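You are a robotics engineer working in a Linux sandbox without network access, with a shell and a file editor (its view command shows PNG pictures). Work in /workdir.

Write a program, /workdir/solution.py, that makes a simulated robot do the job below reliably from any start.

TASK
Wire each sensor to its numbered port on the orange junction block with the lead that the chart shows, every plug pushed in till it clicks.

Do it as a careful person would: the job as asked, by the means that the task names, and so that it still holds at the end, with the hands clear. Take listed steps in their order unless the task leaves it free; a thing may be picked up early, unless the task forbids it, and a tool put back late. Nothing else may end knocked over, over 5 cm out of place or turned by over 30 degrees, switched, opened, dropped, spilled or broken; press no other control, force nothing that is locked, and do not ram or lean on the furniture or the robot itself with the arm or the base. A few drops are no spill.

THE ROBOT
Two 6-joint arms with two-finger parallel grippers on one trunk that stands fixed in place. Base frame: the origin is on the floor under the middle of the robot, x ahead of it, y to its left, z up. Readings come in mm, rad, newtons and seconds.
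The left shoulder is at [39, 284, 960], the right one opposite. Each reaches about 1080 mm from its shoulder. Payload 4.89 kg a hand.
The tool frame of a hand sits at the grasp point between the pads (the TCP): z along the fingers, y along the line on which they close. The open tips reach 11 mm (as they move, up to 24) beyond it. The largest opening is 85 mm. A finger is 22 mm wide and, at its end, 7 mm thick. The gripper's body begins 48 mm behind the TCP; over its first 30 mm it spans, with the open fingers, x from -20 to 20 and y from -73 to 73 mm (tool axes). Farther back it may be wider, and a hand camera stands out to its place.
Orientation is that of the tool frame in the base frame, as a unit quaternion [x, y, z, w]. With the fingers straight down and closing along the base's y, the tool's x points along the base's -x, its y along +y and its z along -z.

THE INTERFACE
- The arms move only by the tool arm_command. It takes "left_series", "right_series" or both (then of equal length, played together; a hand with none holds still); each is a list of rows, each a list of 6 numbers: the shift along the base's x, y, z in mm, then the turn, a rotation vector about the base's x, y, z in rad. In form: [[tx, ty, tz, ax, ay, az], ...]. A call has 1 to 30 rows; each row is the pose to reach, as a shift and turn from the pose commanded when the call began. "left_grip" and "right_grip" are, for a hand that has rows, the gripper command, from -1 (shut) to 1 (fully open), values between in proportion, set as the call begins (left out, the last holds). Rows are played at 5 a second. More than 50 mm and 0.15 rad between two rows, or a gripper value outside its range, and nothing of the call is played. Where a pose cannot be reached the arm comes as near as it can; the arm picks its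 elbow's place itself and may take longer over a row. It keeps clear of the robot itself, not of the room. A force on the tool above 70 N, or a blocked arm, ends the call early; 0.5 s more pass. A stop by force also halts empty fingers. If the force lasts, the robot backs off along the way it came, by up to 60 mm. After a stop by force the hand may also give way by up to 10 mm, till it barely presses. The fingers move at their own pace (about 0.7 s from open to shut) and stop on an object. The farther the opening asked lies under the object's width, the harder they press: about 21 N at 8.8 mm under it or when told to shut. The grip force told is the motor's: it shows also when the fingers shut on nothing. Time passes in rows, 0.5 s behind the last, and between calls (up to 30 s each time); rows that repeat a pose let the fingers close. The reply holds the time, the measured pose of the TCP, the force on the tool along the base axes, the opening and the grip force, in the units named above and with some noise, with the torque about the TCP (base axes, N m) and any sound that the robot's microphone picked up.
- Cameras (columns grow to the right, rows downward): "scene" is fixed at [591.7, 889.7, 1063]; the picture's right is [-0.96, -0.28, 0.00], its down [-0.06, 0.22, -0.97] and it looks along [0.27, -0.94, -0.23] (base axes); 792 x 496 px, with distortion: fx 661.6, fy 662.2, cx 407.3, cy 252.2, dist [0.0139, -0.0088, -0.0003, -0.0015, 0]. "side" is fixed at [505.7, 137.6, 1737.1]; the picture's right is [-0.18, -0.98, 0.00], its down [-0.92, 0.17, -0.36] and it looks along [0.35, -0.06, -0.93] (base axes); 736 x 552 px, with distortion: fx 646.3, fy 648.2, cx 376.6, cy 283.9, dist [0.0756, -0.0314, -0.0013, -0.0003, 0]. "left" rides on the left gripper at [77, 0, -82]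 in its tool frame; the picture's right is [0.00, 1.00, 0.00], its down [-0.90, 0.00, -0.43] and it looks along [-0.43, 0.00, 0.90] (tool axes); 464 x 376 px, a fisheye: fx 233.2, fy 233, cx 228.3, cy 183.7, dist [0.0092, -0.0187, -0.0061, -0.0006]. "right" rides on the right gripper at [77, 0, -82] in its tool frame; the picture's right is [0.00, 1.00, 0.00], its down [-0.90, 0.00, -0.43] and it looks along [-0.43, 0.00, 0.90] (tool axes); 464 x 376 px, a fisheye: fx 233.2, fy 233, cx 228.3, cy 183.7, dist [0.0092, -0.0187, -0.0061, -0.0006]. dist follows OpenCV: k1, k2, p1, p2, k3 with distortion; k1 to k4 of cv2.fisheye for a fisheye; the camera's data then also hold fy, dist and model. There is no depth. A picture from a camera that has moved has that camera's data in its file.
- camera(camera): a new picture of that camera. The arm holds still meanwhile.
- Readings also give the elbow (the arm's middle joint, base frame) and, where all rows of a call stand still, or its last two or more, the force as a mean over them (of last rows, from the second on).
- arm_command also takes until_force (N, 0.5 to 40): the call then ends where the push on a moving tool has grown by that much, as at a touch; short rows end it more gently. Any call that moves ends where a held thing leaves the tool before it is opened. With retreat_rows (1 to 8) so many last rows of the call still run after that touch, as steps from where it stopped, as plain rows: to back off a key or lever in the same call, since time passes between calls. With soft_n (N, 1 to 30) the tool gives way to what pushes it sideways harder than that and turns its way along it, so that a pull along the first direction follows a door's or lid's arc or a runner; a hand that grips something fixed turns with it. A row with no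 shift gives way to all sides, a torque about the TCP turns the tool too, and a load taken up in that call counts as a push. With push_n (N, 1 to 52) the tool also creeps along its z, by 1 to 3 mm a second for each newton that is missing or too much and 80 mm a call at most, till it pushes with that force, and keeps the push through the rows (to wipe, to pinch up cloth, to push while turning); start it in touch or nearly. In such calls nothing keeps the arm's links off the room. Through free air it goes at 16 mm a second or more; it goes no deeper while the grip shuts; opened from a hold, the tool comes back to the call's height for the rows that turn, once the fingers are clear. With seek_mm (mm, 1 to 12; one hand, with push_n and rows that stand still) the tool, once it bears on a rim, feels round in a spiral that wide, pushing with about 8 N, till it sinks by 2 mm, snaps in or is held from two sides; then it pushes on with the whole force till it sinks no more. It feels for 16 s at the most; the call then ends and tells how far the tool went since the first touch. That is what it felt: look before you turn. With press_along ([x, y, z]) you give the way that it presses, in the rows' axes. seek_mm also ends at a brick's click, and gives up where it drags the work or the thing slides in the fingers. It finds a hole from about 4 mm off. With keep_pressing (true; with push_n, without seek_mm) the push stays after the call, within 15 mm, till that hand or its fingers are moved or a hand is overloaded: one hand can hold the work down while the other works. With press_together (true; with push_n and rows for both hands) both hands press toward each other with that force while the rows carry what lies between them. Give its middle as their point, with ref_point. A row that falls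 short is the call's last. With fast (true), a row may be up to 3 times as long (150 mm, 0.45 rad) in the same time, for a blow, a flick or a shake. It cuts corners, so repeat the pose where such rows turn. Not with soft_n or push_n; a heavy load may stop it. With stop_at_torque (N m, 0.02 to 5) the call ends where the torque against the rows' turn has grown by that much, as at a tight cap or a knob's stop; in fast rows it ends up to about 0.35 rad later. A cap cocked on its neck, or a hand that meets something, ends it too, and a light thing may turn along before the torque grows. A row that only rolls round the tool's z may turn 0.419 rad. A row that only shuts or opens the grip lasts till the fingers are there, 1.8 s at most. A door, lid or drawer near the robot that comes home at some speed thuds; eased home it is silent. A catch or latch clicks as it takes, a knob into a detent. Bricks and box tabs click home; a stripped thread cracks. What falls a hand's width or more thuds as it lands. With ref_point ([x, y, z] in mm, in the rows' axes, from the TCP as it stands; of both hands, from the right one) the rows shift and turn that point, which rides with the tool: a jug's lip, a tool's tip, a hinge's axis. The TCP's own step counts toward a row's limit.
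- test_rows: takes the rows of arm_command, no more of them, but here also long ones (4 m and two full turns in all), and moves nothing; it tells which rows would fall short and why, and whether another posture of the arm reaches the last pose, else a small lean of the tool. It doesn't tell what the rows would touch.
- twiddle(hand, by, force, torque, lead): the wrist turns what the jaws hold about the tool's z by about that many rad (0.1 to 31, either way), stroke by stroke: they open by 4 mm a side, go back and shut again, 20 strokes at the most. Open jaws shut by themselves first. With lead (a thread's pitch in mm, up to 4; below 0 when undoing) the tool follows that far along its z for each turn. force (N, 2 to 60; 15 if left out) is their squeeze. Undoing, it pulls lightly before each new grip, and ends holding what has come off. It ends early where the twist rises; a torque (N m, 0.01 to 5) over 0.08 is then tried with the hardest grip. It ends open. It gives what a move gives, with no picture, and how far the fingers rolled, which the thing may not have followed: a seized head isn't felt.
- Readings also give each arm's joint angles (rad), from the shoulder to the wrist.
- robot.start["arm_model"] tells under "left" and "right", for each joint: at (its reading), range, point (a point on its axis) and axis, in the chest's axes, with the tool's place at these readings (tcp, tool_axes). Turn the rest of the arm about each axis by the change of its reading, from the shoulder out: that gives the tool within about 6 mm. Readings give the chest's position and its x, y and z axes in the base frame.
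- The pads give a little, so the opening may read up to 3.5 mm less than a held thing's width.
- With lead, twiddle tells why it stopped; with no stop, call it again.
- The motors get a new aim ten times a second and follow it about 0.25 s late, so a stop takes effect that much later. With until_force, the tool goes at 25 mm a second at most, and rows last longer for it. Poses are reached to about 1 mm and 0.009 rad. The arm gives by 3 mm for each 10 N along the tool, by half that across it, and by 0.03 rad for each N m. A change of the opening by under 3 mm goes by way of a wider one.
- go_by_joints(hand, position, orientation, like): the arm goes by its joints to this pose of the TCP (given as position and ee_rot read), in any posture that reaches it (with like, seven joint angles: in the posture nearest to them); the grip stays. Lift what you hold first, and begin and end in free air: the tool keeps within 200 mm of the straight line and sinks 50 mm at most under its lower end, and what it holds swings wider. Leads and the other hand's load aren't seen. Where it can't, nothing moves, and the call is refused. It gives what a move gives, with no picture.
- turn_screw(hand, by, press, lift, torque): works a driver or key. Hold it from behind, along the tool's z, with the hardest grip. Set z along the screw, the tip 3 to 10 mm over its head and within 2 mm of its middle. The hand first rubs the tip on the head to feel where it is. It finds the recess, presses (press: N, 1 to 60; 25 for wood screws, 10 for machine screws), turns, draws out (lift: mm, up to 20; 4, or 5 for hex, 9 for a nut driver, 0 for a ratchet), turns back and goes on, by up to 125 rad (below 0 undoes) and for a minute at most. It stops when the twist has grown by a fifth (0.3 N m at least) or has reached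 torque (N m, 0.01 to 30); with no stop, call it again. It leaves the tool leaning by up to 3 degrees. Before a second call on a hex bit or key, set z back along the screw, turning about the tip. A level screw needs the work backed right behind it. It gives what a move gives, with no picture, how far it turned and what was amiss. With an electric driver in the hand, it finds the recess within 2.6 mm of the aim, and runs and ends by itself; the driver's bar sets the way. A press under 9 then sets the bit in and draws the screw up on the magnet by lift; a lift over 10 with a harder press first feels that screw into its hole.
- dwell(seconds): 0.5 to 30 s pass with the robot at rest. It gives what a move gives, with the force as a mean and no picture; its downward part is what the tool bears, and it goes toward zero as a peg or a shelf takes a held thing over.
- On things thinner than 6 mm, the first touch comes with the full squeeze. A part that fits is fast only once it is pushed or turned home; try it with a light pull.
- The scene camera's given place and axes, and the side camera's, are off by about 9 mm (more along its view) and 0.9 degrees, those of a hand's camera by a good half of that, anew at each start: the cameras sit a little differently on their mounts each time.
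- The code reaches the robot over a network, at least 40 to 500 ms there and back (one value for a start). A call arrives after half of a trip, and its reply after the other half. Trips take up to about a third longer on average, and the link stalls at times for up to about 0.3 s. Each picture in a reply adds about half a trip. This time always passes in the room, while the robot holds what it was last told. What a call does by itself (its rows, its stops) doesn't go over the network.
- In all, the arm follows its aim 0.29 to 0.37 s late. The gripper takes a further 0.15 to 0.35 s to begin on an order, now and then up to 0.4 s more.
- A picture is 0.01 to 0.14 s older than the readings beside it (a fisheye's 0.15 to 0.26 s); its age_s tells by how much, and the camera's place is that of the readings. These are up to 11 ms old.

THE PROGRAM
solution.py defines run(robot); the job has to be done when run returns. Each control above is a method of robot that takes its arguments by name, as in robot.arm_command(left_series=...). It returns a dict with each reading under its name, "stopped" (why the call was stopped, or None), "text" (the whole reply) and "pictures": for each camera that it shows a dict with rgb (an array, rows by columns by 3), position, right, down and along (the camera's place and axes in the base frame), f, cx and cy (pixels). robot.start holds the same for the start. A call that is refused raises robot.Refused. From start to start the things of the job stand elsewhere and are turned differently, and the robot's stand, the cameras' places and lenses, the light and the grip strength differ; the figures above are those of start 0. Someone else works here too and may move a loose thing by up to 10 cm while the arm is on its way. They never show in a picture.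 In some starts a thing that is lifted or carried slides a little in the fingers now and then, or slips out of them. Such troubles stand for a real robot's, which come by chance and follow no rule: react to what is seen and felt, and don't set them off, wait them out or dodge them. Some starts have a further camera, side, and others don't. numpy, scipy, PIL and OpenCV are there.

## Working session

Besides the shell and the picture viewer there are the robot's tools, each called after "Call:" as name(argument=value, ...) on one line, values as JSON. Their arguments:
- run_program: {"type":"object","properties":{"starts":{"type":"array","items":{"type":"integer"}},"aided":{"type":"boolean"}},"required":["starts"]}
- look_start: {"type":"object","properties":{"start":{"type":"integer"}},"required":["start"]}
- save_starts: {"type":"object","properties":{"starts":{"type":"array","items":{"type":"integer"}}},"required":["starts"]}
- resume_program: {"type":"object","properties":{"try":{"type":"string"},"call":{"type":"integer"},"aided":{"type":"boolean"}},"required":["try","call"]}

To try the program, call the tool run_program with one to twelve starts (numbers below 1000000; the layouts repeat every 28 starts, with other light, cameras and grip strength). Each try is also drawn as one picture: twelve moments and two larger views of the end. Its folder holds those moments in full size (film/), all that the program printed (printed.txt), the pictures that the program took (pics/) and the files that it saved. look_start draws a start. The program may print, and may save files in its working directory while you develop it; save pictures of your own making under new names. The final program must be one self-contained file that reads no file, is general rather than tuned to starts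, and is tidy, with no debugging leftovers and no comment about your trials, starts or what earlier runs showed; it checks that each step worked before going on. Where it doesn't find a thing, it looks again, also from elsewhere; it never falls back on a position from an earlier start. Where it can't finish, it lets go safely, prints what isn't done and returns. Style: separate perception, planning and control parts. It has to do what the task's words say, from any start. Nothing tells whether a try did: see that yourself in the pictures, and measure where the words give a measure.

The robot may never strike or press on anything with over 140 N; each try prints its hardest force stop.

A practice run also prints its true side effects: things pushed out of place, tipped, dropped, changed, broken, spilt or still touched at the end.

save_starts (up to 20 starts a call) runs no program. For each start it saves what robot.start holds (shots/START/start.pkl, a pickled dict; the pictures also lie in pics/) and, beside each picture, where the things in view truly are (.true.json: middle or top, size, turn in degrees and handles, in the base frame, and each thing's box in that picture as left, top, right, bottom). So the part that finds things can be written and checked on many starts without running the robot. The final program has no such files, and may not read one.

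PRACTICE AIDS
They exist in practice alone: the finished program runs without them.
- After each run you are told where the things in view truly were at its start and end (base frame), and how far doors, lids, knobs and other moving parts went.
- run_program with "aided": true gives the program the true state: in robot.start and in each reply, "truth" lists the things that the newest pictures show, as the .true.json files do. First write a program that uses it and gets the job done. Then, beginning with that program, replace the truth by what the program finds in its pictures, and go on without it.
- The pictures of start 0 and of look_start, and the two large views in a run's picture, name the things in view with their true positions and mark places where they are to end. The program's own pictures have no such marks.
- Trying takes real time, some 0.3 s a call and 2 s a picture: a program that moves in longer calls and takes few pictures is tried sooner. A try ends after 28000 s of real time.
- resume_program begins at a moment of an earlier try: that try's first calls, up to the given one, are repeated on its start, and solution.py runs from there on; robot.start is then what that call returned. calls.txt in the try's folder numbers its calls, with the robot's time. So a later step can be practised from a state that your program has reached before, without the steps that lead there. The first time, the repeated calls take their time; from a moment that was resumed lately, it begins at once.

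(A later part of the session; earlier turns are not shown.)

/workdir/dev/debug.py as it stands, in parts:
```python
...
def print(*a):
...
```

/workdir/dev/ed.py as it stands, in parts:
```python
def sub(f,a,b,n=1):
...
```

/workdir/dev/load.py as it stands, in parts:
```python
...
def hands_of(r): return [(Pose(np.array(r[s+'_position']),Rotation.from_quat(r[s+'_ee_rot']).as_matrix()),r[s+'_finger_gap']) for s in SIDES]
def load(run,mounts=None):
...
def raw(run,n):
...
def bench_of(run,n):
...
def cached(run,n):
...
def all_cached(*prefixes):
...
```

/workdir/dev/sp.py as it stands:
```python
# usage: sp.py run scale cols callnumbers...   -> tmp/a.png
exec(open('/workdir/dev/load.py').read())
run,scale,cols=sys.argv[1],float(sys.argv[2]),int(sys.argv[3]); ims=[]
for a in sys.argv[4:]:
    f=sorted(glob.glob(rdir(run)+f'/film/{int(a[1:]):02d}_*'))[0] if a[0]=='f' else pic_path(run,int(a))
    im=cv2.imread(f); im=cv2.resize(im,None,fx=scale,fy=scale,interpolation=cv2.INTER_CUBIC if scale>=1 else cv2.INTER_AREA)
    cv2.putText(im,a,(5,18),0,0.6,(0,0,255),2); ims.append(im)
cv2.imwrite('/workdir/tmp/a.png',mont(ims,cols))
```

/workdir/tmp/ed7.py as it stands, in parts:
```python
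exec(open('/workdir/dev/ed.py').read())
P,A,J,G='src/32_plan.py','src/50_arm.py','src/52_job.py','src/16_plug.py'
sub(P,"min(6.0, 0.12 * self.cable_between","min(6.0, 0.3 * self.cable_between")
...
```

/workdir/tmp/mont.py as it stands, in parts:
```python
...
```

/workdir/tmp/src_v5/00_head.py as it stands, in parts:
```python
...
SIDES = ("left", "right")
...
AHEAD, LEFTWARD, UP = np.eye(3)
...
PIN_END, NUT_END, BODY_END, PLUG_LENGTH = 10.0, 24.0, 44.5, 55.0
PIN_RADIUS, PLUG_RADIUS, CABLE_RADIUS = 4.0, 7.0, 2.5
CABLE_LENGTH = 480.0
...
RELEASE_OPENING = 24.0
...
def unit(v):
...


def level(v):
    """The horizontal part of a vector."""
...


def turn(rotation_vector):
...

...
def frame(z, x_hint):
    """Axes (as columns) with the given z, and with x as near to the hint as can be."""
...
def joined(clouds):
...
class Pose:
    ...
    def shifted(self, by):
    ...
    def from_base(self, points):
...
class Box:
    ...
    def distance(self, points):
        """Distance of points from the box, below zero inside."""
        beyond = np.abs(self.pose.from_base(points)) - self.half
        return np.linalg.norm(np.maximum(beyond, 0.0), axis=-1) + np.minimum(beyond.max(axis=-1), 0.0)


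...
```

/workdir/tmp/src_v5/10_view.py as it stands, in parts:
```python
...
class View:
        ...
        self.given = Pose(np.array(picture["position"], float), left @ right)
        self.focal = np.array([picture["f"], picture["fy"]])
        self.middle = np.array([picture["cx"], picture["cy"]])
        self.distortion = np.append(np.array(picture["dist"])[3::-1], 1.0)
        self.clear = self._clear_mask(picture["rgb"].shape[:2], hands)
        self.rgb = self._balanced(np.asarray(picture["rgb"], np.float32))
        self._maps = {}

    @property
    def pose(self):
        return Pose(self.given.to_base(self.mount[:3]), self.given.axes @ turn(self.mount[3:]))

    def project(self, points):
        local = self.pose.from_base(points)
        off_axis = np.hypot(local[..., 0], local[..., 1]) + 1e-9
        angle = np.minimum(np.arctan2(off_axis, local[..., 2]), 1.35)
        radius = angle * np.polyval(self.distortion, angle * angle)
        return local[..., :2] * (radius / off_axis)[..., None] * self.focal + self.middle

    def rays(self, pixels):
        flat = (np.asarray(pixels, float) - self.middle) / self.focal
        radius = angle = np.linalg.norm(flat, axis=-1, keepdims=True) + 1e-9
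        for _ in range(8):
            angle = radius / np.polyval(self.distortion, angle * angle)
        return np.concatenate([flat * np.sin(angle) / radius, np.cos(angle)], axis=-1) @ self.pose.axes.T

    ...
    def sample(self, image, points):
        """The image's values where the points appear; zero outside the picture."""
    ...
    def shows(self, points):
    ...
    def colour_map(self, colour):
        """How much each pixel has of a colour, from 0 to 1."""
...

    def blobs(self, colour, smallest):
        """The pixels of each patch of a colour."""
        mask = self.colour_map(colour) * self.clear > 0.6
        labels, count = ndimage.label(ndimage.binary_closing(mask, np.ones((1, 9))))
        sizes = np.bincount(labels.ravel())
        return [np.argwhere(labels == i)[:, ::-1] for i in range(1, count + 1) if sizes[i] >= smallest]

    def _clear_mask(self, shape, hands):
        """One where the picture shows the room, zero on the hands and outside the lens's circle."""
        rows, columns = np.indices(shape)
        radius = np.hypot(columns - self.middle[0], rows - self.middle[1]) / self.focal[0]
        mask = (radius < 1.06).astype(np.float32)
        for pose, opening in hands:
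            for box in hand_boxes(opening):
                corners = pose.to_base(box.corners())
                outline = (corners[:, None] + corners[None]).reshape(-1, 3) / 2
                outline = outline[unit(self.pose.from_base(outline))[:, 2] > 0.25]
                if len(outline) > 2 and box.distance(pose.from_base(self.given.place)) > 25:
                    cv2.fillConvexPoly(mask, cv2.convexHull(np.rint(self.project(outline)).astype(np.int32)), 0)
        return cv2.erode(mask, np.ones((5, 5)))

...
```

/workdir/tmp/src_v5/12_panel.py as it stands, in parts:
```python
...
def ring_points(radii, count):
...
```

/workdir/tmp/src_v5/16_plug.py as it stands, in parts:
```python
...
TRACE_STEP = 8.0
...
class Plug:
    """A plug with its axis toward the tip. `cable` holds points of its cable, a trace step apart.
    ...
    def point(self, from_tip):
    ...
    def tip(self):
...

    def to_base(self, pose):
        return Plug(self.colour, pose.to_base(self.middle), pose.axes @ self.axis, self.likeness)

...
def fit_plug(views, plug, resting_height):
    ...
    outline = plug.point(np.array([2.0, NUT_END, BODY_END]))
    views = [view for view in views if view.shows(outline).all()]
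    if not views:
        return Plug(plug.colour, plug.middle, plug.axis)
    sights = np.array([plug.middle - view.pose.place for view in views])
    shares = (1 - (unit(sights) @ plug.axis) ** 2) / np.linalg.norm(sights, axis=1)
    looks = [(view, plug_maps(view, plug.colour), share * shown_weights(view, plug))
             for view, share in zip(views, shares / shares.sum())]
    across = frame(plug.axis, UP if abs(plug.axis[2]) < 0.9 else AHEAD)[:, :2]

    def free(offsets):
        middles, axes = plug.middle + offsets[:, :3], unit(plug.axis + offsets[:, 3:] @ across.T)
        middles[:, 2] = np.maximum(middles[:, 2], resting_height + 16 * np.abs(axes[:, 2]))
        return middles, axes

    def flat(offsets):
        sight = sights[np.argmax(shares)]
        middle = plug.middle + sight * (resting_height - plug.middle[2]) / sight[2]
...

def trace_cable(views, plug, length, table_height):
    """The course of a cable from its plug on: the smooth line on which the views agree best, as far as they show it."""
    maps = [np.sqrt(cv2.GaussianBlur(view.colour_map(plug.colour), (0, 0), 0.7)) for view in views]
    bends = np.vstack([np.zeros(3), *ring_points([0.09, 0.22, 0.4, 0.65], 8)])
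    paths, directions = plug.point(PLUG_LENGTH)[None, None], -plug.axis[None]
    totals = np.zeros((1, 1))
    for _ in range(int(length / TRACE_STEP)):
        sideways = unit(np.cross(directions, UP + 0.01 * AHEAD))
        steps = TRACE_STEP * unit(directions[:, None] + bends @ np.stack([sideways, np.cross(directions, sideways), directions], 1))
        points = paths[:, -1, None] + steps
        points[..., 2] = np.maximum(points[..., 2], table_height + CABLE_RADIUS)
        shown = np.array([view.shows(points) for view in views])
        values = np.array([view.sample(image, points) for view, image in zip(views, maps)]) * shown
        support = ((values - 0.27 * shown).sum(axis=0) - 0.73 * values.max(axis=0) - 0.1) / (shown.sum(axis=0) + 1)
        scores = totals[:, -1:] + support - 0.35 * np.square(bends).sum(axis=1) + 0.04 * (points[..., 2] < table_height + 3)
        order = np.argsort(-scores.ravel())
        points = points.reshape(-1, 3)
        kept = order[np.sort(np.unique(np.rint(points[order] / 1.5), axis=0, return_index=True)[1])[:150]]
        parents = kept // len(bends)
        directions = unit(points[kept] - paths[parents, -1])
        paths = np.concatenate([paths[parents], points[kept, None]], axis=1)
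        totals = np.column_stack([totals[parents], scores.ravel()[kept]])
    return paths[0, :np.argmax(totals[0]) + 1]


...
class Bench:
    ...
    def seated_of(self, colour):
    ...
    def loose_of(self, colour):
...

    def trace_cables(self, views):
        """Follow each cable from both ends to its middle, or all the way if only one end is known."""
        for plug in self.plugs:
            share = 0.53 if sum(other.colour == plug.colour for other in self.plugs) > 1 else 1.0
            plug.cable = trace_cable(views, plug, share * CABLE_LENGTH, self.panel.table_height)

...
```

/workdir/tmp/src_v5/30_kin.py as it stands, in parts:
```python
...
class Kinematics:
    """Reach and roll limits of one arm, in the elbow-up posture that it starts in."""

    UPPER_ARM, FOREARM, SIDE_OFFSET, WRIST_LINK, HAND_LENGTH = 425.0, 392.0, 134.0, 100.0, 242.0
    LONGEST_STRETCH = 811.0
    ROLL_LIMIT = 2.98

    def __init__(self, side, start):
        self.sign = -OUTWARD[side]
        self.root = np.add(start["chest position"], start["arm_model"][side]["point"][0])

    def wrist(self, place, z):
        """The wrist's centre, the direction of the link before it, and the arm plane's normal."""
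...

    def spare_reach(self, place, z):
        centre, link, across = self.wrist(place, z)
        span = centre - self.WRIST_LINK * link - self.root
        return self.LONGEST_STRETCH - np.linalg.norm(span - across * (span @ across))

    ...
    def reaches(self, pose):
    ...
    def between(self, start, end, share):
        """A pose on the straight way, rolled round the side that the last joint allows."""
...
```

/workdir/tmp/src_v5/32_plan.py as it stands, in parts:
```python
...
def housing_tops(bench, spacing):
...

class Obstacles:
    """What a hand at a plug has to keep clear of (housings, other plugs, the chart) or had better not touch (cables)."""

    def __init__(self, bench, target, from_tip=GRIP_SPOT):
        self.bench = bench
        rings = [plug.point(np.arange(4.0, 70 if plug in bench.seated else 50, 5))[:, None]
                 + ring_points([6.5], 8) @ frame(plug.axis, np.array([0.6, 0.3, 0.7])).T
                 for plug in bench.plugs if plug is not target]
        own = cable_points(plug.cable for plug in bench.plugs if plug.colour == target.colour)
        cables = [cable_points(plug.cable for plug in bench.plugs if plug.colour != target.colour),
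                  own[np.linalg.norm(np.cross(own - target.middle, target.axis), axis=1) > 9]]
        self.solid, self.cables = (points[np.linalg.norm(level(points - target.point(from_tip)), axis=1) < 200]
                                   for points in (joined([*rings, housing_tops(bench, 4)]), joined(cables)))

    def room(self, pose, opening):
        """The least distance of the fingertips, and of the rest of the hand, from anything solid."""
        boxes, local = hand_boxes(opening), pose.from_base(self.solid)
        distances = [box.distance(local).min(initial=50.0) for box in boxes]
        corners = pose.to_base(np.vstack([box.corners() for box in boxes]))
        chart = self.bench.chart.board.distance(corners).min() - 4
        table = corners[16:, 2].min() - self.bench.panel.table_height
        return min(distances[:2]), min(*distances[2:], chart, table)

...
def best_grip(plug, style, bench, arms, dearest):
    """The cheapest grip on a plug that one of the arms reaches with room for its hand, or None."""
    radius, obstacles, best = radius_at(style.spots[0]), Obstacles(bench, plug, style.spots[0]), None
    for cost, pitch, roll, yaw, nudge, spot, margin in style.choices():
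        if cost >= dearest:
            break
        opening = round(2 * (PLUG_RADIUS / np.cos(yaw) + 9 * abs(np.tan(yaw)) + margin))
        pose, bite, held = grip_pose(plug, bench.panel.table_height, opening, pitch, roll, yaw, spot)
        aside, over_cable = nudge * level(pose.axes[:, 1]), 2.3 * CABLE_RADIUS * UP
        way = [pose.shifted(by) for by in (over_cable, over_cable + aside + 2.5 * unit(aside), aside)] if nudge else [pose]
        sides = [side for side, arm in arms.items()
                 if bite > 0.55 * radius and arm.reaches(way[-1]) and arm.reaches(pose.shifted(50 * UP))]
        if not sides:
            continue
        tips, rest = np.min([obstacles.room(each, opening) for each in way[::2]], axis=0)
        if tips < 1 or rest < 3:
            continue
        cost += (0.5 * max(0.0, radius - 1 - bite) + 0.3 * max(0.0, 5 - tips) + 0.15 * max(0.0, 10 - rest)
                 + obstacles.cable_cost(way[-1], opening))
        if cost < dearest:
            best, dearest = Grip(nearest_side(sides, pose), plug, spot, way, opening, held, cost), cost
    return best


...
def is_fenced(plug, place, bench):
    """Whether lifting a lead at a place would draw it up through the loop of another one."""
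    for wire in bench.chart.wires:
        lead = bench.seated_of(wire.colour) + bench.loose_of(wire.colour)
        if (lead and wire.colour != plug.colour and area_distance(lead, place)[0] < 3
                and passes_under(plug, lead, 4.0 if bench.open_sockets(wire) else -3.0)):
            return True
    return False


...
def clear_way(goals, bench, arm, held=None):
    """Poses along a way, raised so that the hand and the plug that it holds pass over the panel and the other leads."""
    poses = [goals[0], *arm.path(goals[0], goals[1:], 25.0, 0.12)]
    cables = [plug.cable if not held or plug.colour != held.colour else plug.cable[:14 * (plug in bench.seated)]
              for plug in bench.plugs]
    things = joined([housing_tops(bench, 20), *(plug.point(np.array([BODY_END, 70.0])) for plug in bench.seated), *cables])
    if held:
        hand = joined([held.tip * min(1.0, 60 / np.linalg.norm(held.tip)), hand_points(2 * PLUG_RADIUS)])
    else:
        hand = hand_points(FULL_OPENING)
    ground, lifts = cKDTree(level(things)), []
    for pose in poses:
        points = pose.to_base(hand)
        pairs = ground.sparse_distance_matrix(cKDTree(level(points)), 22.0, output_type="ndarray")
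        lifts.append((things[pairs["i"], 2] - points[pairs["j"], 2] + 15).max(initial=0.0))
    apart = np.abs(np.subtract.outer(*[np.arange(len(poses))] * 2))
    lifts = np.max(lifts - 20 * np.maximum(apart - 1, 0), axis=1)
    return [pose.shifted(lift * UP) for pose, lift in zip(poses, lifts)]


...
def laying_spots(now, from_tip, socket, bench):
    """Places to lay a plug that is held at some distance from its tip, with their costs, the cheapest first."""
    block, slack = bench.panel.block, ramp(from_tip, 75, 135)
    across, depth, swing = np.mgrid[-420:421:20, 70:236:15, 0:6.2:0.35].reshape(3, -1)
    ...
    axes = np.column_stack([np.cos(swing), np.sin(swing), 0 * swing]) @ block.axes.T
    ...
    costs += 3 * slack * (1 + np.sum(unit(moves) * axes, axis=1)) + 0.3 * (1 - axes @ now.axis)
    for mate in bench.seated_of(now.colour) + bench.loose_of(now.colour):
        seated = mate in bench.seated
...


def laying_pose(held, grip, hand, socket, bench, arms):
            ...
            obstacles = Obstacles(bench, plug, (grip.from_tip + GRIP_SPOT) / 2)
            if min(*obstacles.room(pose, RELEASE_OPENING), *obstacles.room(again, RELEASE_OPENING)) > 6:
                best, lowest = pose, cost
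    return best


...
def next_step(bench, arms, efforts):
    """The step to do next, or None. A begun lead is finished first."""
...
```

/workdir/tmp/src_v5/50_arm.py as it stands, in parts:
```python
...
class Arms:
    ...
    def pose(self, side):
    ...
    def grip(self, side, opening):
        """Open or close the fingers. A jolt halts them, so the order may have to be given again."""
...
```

View /workdir/tmp/a.png

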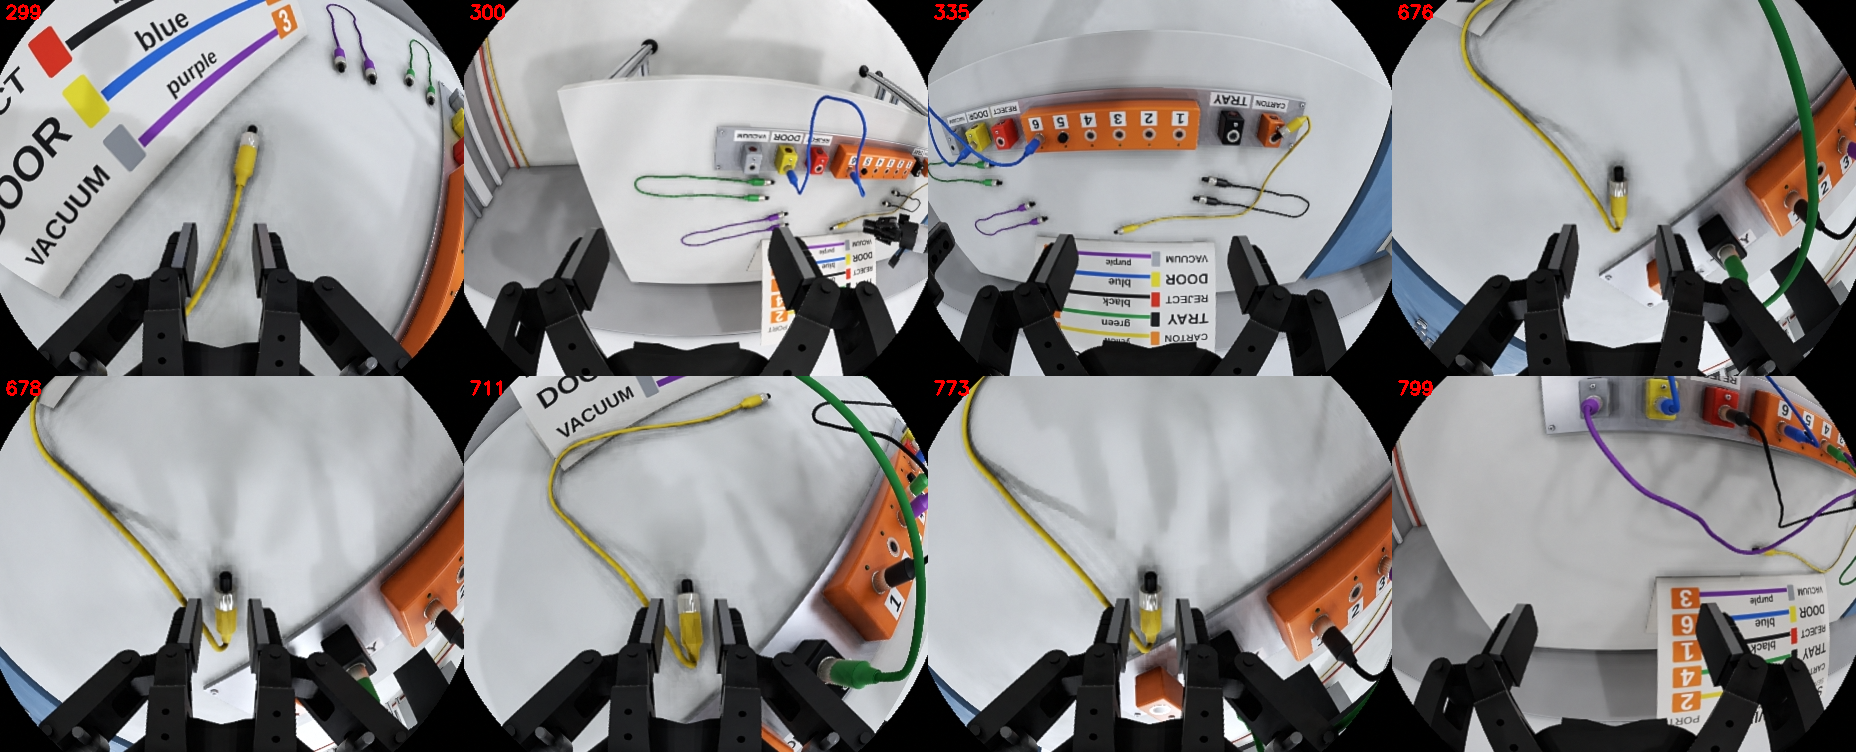

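```bash
cd /workdir && cat > tmp/u5.py <<'E'
exec(open('/workdir/dev/load.py').read())
st=pickle.load(open('/workdir/shots/0/start.pkl','rb')); K={s:Kinematics(s,st) for s in SIDES}
def fk(side,q):
    m=st['arm_model'][side]; P=np.array(m['point']+[m['tcp']],float); A=np.array(m['axis'],float)
    for i in range(len(A)):
        R=turn(A[i]*(q[i]-m['at'][i])); P[i+1:]=P[i]+(P[i+1:]-P[i])@R.T; A[i+1:]=A[i+1:]@R.T
    return P+st['chest position'],A
r=raw('017_start8',299)['readings']; P,A=fk('left',r['left_joint angles']); print(np.hstack([P[:-1],A]).round(2),P[-1],r['left_position'],r['chest position'])
h=hands_of(r)[0][0]; c,l,a=K['left'].wrist(h.place,h.axes[:,2]); print(c,c-100*l,a)
E
python3 tmp/u5.py; python3 dev/sp.py 017_start8 1.0 2 f5 f4
```

```text
[[  60.1   419.9   960.1     0.      0.     -1.  ]
 [  40.88  283.21  960.1     0.14    0.99    0.  ]
 [  40.88  283.21  960.1     0.      0.      0.  ]
 [ 471.52  354.86 1044.88    0.14    0.99    0.  ]
 [ 827.87  304.62  889.34   -0.14   -0.99    0.  ]
 [ 810.15  178.85  889.35    0.78   -0.11    0.62]
 [ 931.41  106.32  884.97   -0.43    0.62    0.66]] [992.93  18.9  791.34] [992.8, 19.2, 790.4] [0.1, 0.1, 960.2]
[887.6  167.91 949.72] [809.68 178.9  888.01] [0.14 0.99 0.  ]
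```

View /workdir/tmp/a.png

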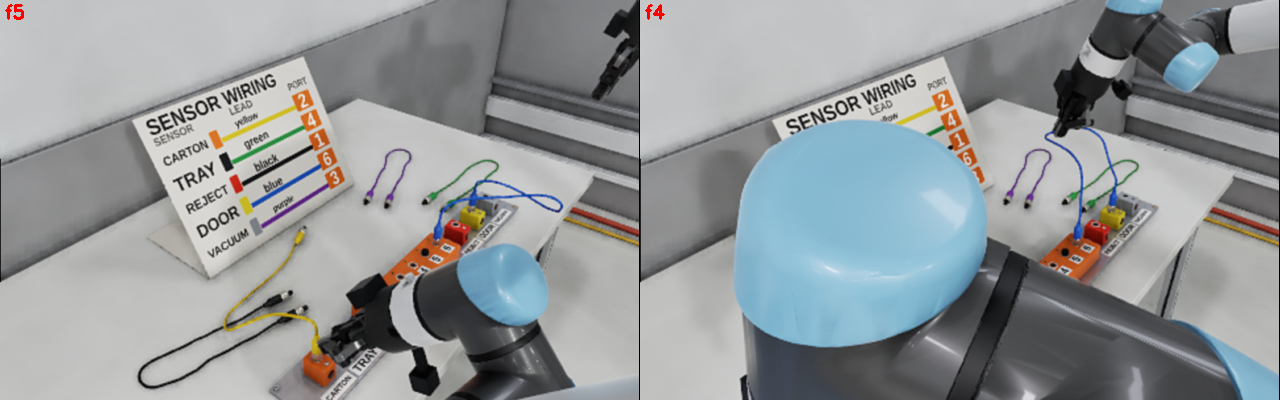

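```bash
cd /workdir && (python3 tmp/cache.py 017 > /dev/null; cat > tmp/ed8.py <<'E'
exec(open('/workdir/dev/ed.py').read())
P,A,J,G,K='src/32_plan.py','src/50_arm.py','src/52_job.py','src/16_plug.py','src/30_kin.py'
sub(K,"    UPPER_ARM, FOREARM, SIDE_OFFSET, WRIST_LINK, HAND_LENGTH = 425.0, 392.0, 134.0, 100.0, 242.0\n",
"    SIDE_OFFSET, WRIST_LINK, WRIST_RADIUS, HAND_LENGTH = 134.0, 100.0, 46.0, 242.0\n")
sub(K,"    def spare_reach(",'''    def underside(self, pose):
        """Points on the underside of the wrist's housings, whose touches the tool's force sensor does not feel."""
        centre, link, across = self.wrist(pose.place, pose.axes[:, 2])
        knee = centre - self.WRIST_LINK * link
        middles = np.array([centre, knee - 30 * link, *(knee - self.sign * aside * across for aside in (0, 55, 110, 160))])
        return joined(middles[:, None] + self.WRIST_RADIUS * unit(joined([np.zeros(3), ring_points([1.0], 6)]) - UP))

    def spare_reach(''')
sub(P,"class Obstacles:",'''def panel_tops(bench):
    """Points on top of the housings and of the plugs that are seated in them."""
    return joined([housing_tops(bench, 20), *(plug.point(np.array([BODY_END, 70.0])) for plug in bench.seated)])


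def lift_over(things, points):
    """How far points have to be raised to pass well over things."""
    pairs = cKDTree(level(things)).sparse_distance_matrix(cKDTree(level(points)), 22.0, output_type="ndarray")
    return (things[pairs["i"], 2] - points[pairs["j"], 2] + 15).max(initial=0.0)


class Obstacles:''')
sub(P,"""        self.bench = bench
        rings""","""        self.bench, self.tops = bench, panel_tops(bench)
        rings""")
sub(P,"""    def room(self, pose, opening):""",'''    def allow(self, arm, pose):
        """Whether an arm reaches a pose with its wrist clear of the panel."""
        return arm.reaches(pose) and lift_over(self.tops, arm.underside(pose)) == 0

    def room(self, pose, opening):''')
sub(P,"if bite > 0.55 * radius and arm.reaches(way[-1]) and arm.reaches(pose.shifted(50 * UP))]","if bite > 0.55 * radius and arm.reaches(pose.shifted(50 * UP)) and obstacles.allow(arm, way[-1])]")
sub(P,'''so that the hand and the plug that it holds pass over the panel and the other leads."""''','''so that the wrist, the hand and a held plug pass over the panel and the other leads."""''')
sub(P,"    things = joined([housing_tops(bench, 20), *(plug.point(np.array([BODY_END, 70.0])) for plug in bench.seated), *cables])\n","    tops = panel_tops(bench)\n    things = joined([tops, *cables])\n")
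between(P,"    ground, lifts = cKDTree(level(things)), []","    apart = np.abs(","    lifts = [max(lift_over(things, pose.to_base(hand)), lift_over(tops, arm.underside(pose))) for pose in poses]\n")
sub(P,"""            if min(*obstacles.room(pose, RELEASE_OPENING), *obstacles.room(again, RELEASE_OPENING)) > 6:
""","""            room = min(*obstacles.room(pose, RELEASE_OPENING), *obstacles.room(again, RELEASE_OPENING))
            if room > 6 and obstacles.allow(arms[grip.side], pose):
""")
sub(G,"""    paths, directions = plug.point(PLUG_LENGTH)[None, None], -plug.axis[None]
    totals = np.zeros((1, 1))
""","""    kinks = np.vstack([np.zeros(3), *ring_points([1.1, 2.1], 6)]) @ frame(plug.axis, np.array([0.6, 0.3, 0.7])).T
    paths, directions = np.tile(plug.point(PLUG_LENGTH), (len(kinks), 1, 1)), turn(kinks) @ -plug.axis
    totals = -0.2 * np.linalg.norm(kinks, axis=1, keepdims=True)
""")
sub(G,"""        scores = totals[:, -1:] + support""","""        support[np.linalg.norm(points - plug.point(BODY_END - 6), axis=-1) < 16] = -0.3
        scores = totals[:, -1:] + support""")
E
python3 tmp/ed8.py && sh dev/build.sh; cat > tmp/u6.py <<'E'
# trace regression against the truth: old (cached) and new
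exec(open('/workdir/dev/load.py').read())
from multiprocessing import Pool
def dense(c): c=np.array(c); return joined(np.linspace(c[:-1],c[1:],30,endpoint=False))
def one(a):
    run,n=a; B0,S,T=cached(run,n); B,V,S=bench_of(run,n); B.trace_cables(V); out=[]
    for p,q in zip(B0.plugs,B.plugs):
        t=T.get(p.colour+' lead')
        if not t: continue
        D=cKDTree(dense(t['corners'])); e=[D.query(x.cable)[0] for x in (p,q)]
        out.append((run,n,p.colour,*[(x<10).sum() for x in e],*[(x>=10).sum() for x in e]))
    return out
L=all_cached('017')[::4]+[('017_start8',n) for n in (671,704,739,766,799)]
with Pool(2) as P: R=sum(P.map(one,L,1),[])
print(len(R),np.array([r[3:] for r in R]).sum(0))
for r in R:
    if abs(r[3]-r[4])>3 or abs(r[5]-r[6])>3: print(*r)
E
time python3 tmp/u6.py)
```

```text
390 [5049 5222 7197 7171]
017_start2 139 yellow 2 16 20 16
017_start2 315 yellow 2 7 20 25
017_start3 186 green 8 14 20 18
017_start3 398 green 9 15 20 17
017_start8 449 yellow 4 23 17 9
017_start8 671 yellow 4 24 17 8
017_start8 671 yellow 4 24 17 8
017_start8 704 yellow 2 16 0 16
017_start8 739 yellow 13 20 19 12
017_start8 766 yellow 6 11 20 21
real	1m11.854s
user	2m14.650s
sys	0m0.552s
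```

```bash
cd /workdir && python3 tmp/t6.py 017_start8:255 017_start8:671 017_start8:766 017_start2:315 017_start2:525 017_start6:508 | cut -c1-150; (SRC=/workdir/tmp/src_v5 python3 tmp/u3.py 017 > tmp/old.txt &  python3 tmp/u3.py 017 > tmp/new.txt; wait); diff tmp/old.txt tmp/new.txt | grep '^[<>]' | sed 's/017_start//'
```

```text
017_start8:255 {'pur': 21.6, 'bla': 14.8, 'gre': 23.3, 'yel': 23.8}
   lay down left yellow [-109.  204.  -37.] cost 6.1 at 135 open 32 pitch 55 yaw 17 way 1 2.5 0.1 unreach 0
017_start8:671 {'yel': 0.0}
   plug in left yellow [-220.   92.  -33.] cost 0.4 at 29 open 26 pitch 45 yaw 0 way 1 0.2 0.3 unreach 0
017_start8:766 {'yel': 0.0}
   lay down left yellow [-193.   64.  -21.] cost 7.7 at 95 open 32 pitch 126 yaw 15 way 1 48.8 0.4 unreach 0
017_start2:315 {'pur': 14.0, 'gre': 14.9, 'yel': 7.0}
   lay down right yellow [137.  93. -33.] cost 13.0 at 17 open 26 pitch 106 yaw 0 way 1 129.8 0.2 unreach 1
017_start2:525 {'pur': 10.4, 'gre': 3.4}
   lay down right green [151.  66. -33.] cost 3.4 at 33 open 26 pitch 126 yaw 17 way 1 32.6 0.1 unreach 0
017_start6:508 {'pur': 0.0}
   lay down right purple [ 95. 164. -37.] cost 3.4 at 95 open 26 pitch 55 yaw 0 way 1 23.7 0.1 unreach 0
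Still running in the background as job /tmp/bash_jobs.1000/612e26c1bbc7 (pid 6107).
```

View /workdir/tmp/a.png

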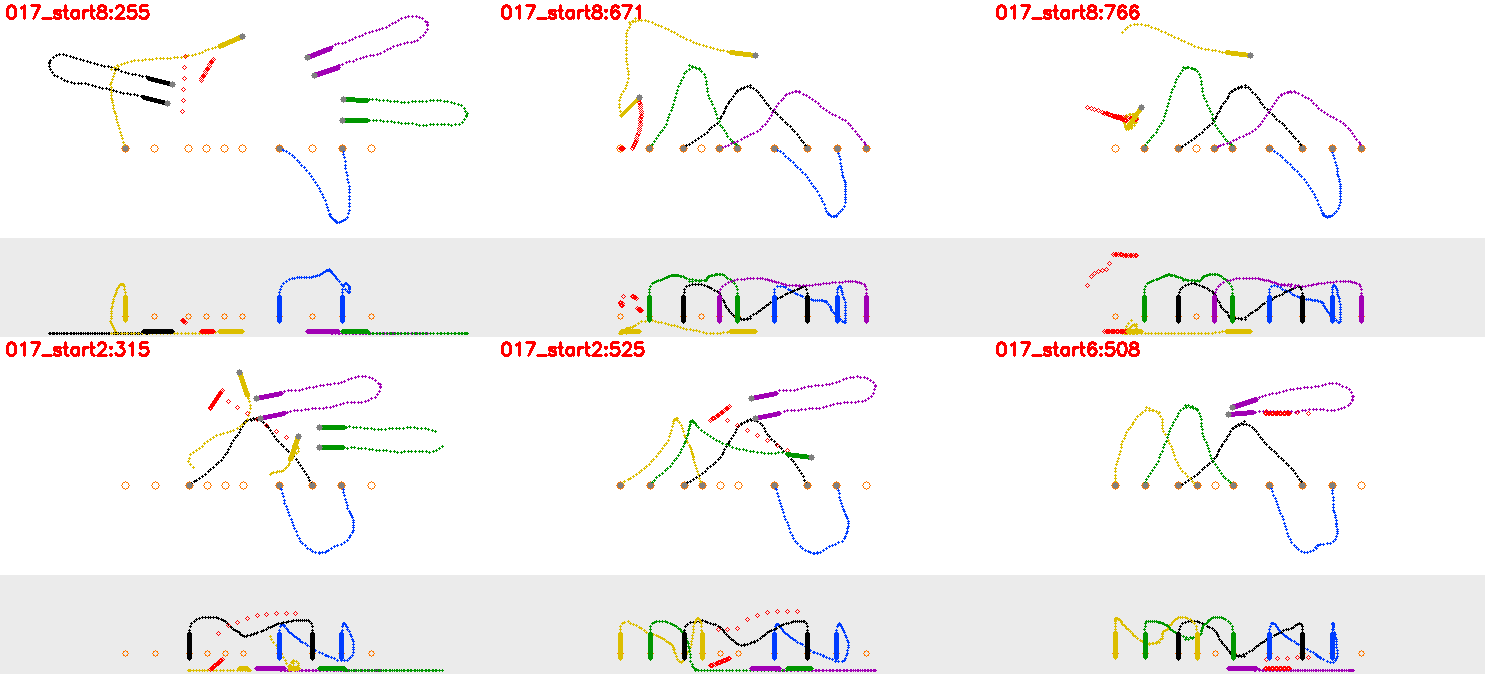

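```bash
cd /workdir && kill -- -$(cat /tmp/bash_jobs.1000/612e26c1bbc7/pid); cat > tmp/ed9.py <<'E'
exec(open('/workdir/dev/ed.py').read())
P,A,J,G,K='src/32_plan.py','src/50_arm.py','src/52_job.py','src/16_plug.py','src/30_kin.py'
sub(G,"""    paths, directions = np.tile(plug.point(PLUG_LENGTH), (len(kinks), 1, 1)), turn(kinks) @ -plug.axis
""","""    body = plug.point(PLUG_LENGTH - TRACE_STEP * np.arange(4, -1, -1))
    paths, directions = np.tile(body, (len(kinks), 1, 1)), turn(kinks) @ -plug.axis
""")
sub(G,"""        support[np.linalg.norm(points - plug.point(BODY_END - 6), axis=-1) < 16] = -0.3
""","""        retraced = np.linalg.norm((points[:, :, None] - paths[:, None, :-3]) * [1.0, 1.0, 0.5], axis=-1).min(axis=2) < 11
        support[retraced] = -0.1
""")
sub(G,"    return paths[0, :np.argmax(totals[0]) + 1]","    return paths[0, len(body) - 1:len(body) + np.argmax(totals[0])]")
E
python3 tmp/ed9.py; cat > tmp/u7.py <<'E'
exec(open('/workdir/dev/load.py').read())
import cProfile,pstats
st=pickle.load(open('/workdir/shots/0/start.pkl','rb')); K={s:Kinematics(s,st) for s in SIDES}
B,S,T=cached('017_start2',525)
cProfile.run('next_step(B,K,defaultdict(Effort))','/tmp/p'); pstats.Stats('/tmp/p').sort_stats('cumtime').print_stats(18)
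E
python3 tmp/u7.py | cut -c1-130 | tail -24
```

```text
   Ordered by: cumulative time
   List reduced from 218 to 18 due to restriction <18>

   ncalls  tottime  percall  cumtime  percall filename:lineno(function)
        1    0.000    0.000   41.168   41.168 {built-in method builtins.exec}
        1    0.000    0.000   41.168   41.168 <string>:1(<module>)
        1    0.000    0.000   41.168   41.168 /workdir/src/32_plan.py:537(next_step)
        1    0.000    0.000   41.161   41.161 /workdir/src/32_plan.py:479(plug_step)
        2    0.000    0.000   40.834   20.417 /workdir/src/32_plan.py:169(plug_grip)
        2    0.219    0.110   40.833   20.416 /workdir/src/32_plan.py:131(best_grip)
   113371    4.053    0.000   30.587    0.000 /workdir/src/00_head.py:122(distance)
     6513    0.212    0.000   28.818    0.004 /workdir/src/32_plan.py:82(room)
   488625   23.060    0.000   23.060    0.000 {method 'reduce' of 'numpy.ufunc' objects}
        1    0.000    0.000   19.079   19.079 /workdir/src/32_plan.py:194(lifting_grip)
   120666    0.064    0.000   16.070    0.000 {method 'max' of 'numpy.ndarray' objects}
      964    0.016    0.000    4.090    0.004 /workdir/src/32_plan.py:107(cable_cost)
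     6432    0.029    0.000    3.953    0.001 /workdir/src/32_plan.py:78(allow)
      982    0.081    0.000    3.590    0.004 /workdir/src/32_plan.py:91(cable_in_the_way)
    15746    0.063    0.000    3.493    0.000 /workdir/src/30_kin.py:41(reaches)
   122811    3.272    0.000    3.272    0.000 /workdir/src/00_head.py:110(from_base)
```

```bash
cd /workdir && python3 - <<'E'
exec(open('/workdir/dev/ed.py').read())
sub('src/00_head.py',"""        beyond = np.abs(self.pose.from_base(points)) - self.half
        return np.linalg.norm(np.maximum(beyond, 0.0), axis=-1) + np.minimum(beyond.max(axis=-1), 0.0)
""","""        beyond = np.moveaxis(np.abs(self.pose.from_base(points)) - self.half, -1, 0).copy()
        return np.linalg.norm(np.maximum(beyond, 0.0), axis=0) + np.minimum(beyond.max(axis=0), 0.0)
""")
E
python3 tmp/t6.py 017_start8:739 017_start8:766 017_start2:139 017_start2:315 017_start3:398 017_start10:143 | cut -c1-150
```

```text
017_start8:739 {'yel': 0.0}
   plug in left yellow [-210.   74.  -33.] cost 5.1 at 29 open 24 pitch 45 yaw 11 way 3 5.5 0.2 unreach 0
017_start8:766 {'yel': 0.0}
   lay down left yellow [-214.  105.  -20.] cost 4.1 at 127 open 20 pitch 89 yaw 0 way 1 16.6 0.1 unreach 0
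017_start2:139 {'pur': 29.6, 'bla': 22.8, 'gre': 31.5, 'yel': 24.3}
   flip right blue [217. 162.  63.] cost 2.0 at 255 open 26 pitch 106 yaw 0 way 1 0.5 0.0 unreach 0
017_start2:315 {'pur': 14.0, 'gre': 14.9, 'yel': 7.0}
   lay down right yellow [137.  93. -33.] cost 3.0 at 17 open 26 pitch 106 yaw 0 way 1 13.8 0.2 unreach 1
017_start3:398 {'pur': 10.4, 'gre': 3.4}
   lay down right green [245.  82.  -7.] cost 3.2 at 111 open 26 pitch 89 yaw 0 way 1 51.9 0.1 unreach 1
017_start10:143 {'pur': 21.6, 'bla': 14.8, 'gre': 23.3, 'yel': 23.8}
   flip right blue [197. 130.  36.] cost 4.9 at 215 open 26 pitch 126 yaw 0 way 1 0.6 0.0 unreach 0
```

View /workdir/tmp/a.png

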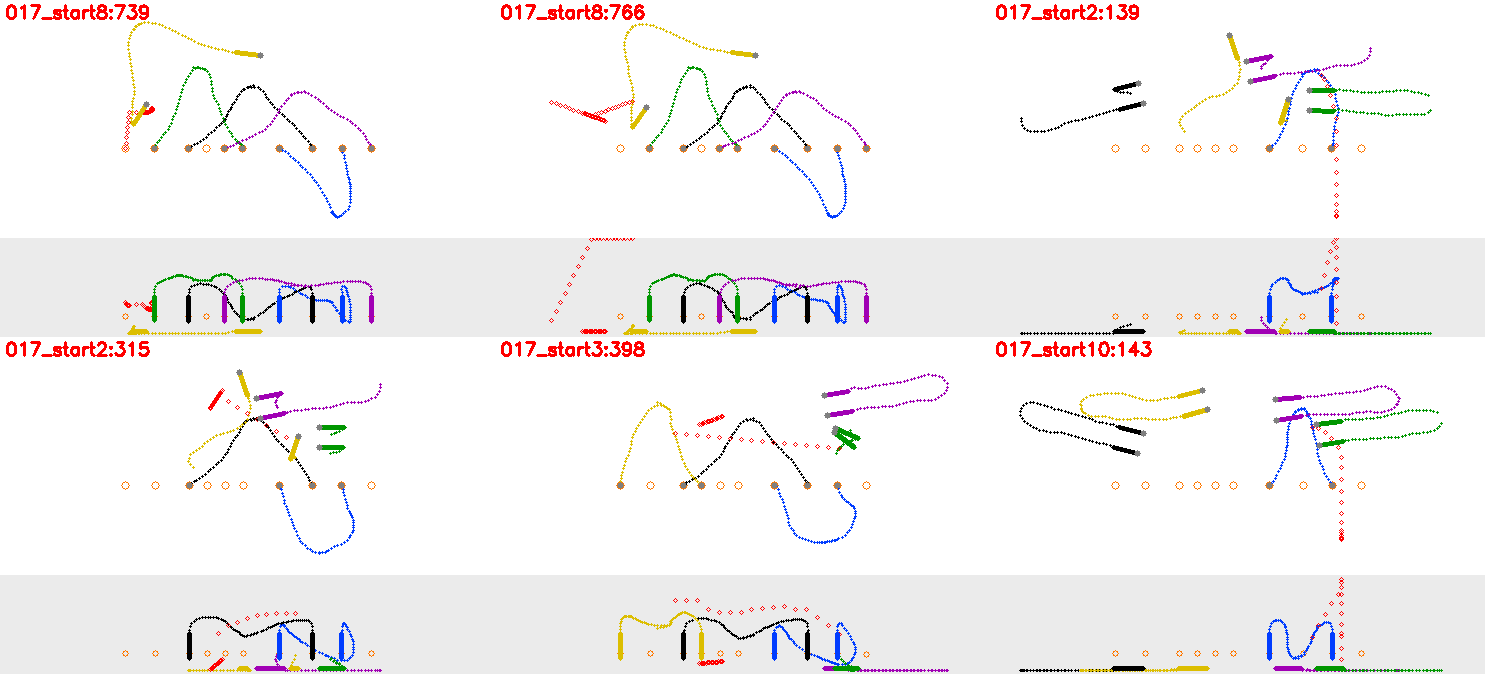

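```bash
cd /workdir && cat > tmp/ed10.py <<'E'
exec(open('/workdir/dev/ed.py').read())
P,A,J,G,K,V='src/32_plan.py','src/50_arm.py','src/52_job.py','src/16_plug.py','src/30_kin.py','src/10_view.py'
sub(G,"""    def to_base(self, pose):
        return Plug(""",'''    @property
    def axes(self):
        return frame(self.axis, UP if abs(self.axis[2]) < 0.9 else AHEAD)

    def rings(self, from_tip, radius):
        """Points round the plug's axis at some distances from its tip."""
        return joined(self.point(np.asarray(from_tip))[:, None] + ring_points([radius], 8) @ self.axes.T)

    def to_base(self, pose):
        return Plug(''')
sub(G,"    across = frame(plug.axis, UP if abs(plug.axis[2]) < 0.9 else AHEAD)[:, :2]\n","    across = plug.axes[:, :2]\n")
sub(P,"""        rings = [plug.point(np.arange(4.0, 70 if plug in bench.seated else 50, 5))[:, None]
                 + ring_points([6.5], 8) @ frame(plug.axis, np.array([0.6, 0.3, 0.7])).T
""","""        rings = [plug.rings(np.arange(4.0, 70 if plug in bench.seated else 50, 5), 6.5)
""")
sub(V,"""    def blobs(""",'''    def blank(self, mask, points):
        """Set a mask to zero within the outline of some points."""
        cv2.fillConvexPoly(mask, cv2.convexHull(np.rint(self.project(points)).astype(np.int32)), 0)

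    def blobs(''')
sub(V,"cv2.fillConvexPoly(mask, cv2.convexHull(np.rint(self.project(outline)).astype(np.int32)), 0)","self.blank(mask, outline)")
between(G,"def trace_cable(","        sideways = unit(np.cross(directions",'''def trace_cable(views, plug, ends, table_height):
    """The course of a cable from a plug on: the smooth line on which the views agree best, as far as they show it.

    If both ends of the lead are known, it is followed to its middle."""
    maps = [np.sqrt(cv2.GaussianBlur(view.colour_map(plug.colour), (0, 0), 0.7)) for view in views]
    masks = [view.clear.copy() for view in views]
    for (view, mask), end in product(zip(views, masks), ends):
        view.blank(mask, end.rings([0.0, BODY_END + 2], PLUG_RADIUS + 2))
    bends = joined([np.zeros(3), ring_points([0.09, 0.22, 0.4, 0.65], 8)])
    kinks = joined([np.zeros(3), ring_points([1.1, 2.1], 6)]) @ plug.axes.T
    paths, directions = np.tile(plug.point(PLUG_LENGTH), (len(kinks), 1, 1)), turn(kinks) @ -plug.axis
    totals = -0.25 * np.linalg.norm(kinks, axis=1, keepdims=True)
    for _ in range(int((0.53 if len(ends) > 1 else 1.0) * CABLE_LENGTH / TRACE_STEP)):
''')
sub(G,"shown = np.array([view.shows(points) for view in views])","shown = np.array([view.sample(mask, points) > 0.5 for view, mask in zip(views, masks)])")
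sub(G,"""        retraced = np.linalg.norm((points[:, :, None] - paths[:, None, :-3]) * [1.0, 1.0, 0.5], axis=-1).min(axis=2) < 11
        support[retraced] = -0.1
""","""        apart = np.linalg.norm((paths[:, -1:] - paths[:, :-4]) * [1.0, 1.0, 0.5], axis=-1)
        support[apart.min(axis=1, initial=np.inf) < 11] = -0.1
""")
sub(G,"    return paths[0, len(body) - 1:len(body) + np.argmax(totals[0])]","    return paths[0, :np.argmax(totals[0]) + 1]")
between(G,"    def trace_cables(","    @property\n    def plug_height",'''    def trace_cables(self, views):
        for plug in self.plugs:
            plug.cable = trace_cable(views, plug, self.ends_of(plug.colour), self.panel.table_height)

''')
sub(G,"""    @property
    def loops(""","""    def ends_of(self, colour):
        return self.seated_of(colour) + self.loose_of(colour)

    @property
    def loops(""")
sub(P,"bench.seated_of(wire.colour) + bench.loose_of(wire.colour)","bench.ends_of(wire.colour)")
sub(P,"bench.seated_of(now.colour) + bench.loose_of(now.colour)","bench.ends_of(now.colour)")
E
python3 tmp/ed10.py; python3 tmp/u6.py; python3 dev/cloud.py 017_start8:739 017_start8:766 017_start2:139 017_start2:315 017_start3:398 017_start1:30; python3 - <<'E'
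exec(open('/workdir/dev/load.py').read())
B,S,T=cached('017_start2',315); print(S['pics']); B,S,T=cached('017_start3',398); print(S['pics'])
E
```

```text
390 [5049 5178 7197 7179]
017_start0 235 green 26 30 3 1
017_start8 449 yellow 4 21 17 11
017_start8 671 yellow 4 22 17 10
017_start8 671 yellow 4 22 17 10
017_start8 704 yellow 2 15 0 17
017_start8 766 yellow 6 18 20 14
[305, 306, 308, 309, 311, 312, 314, 315]
[388, 389, 391, 392, 394, 395, 397, 398]
```

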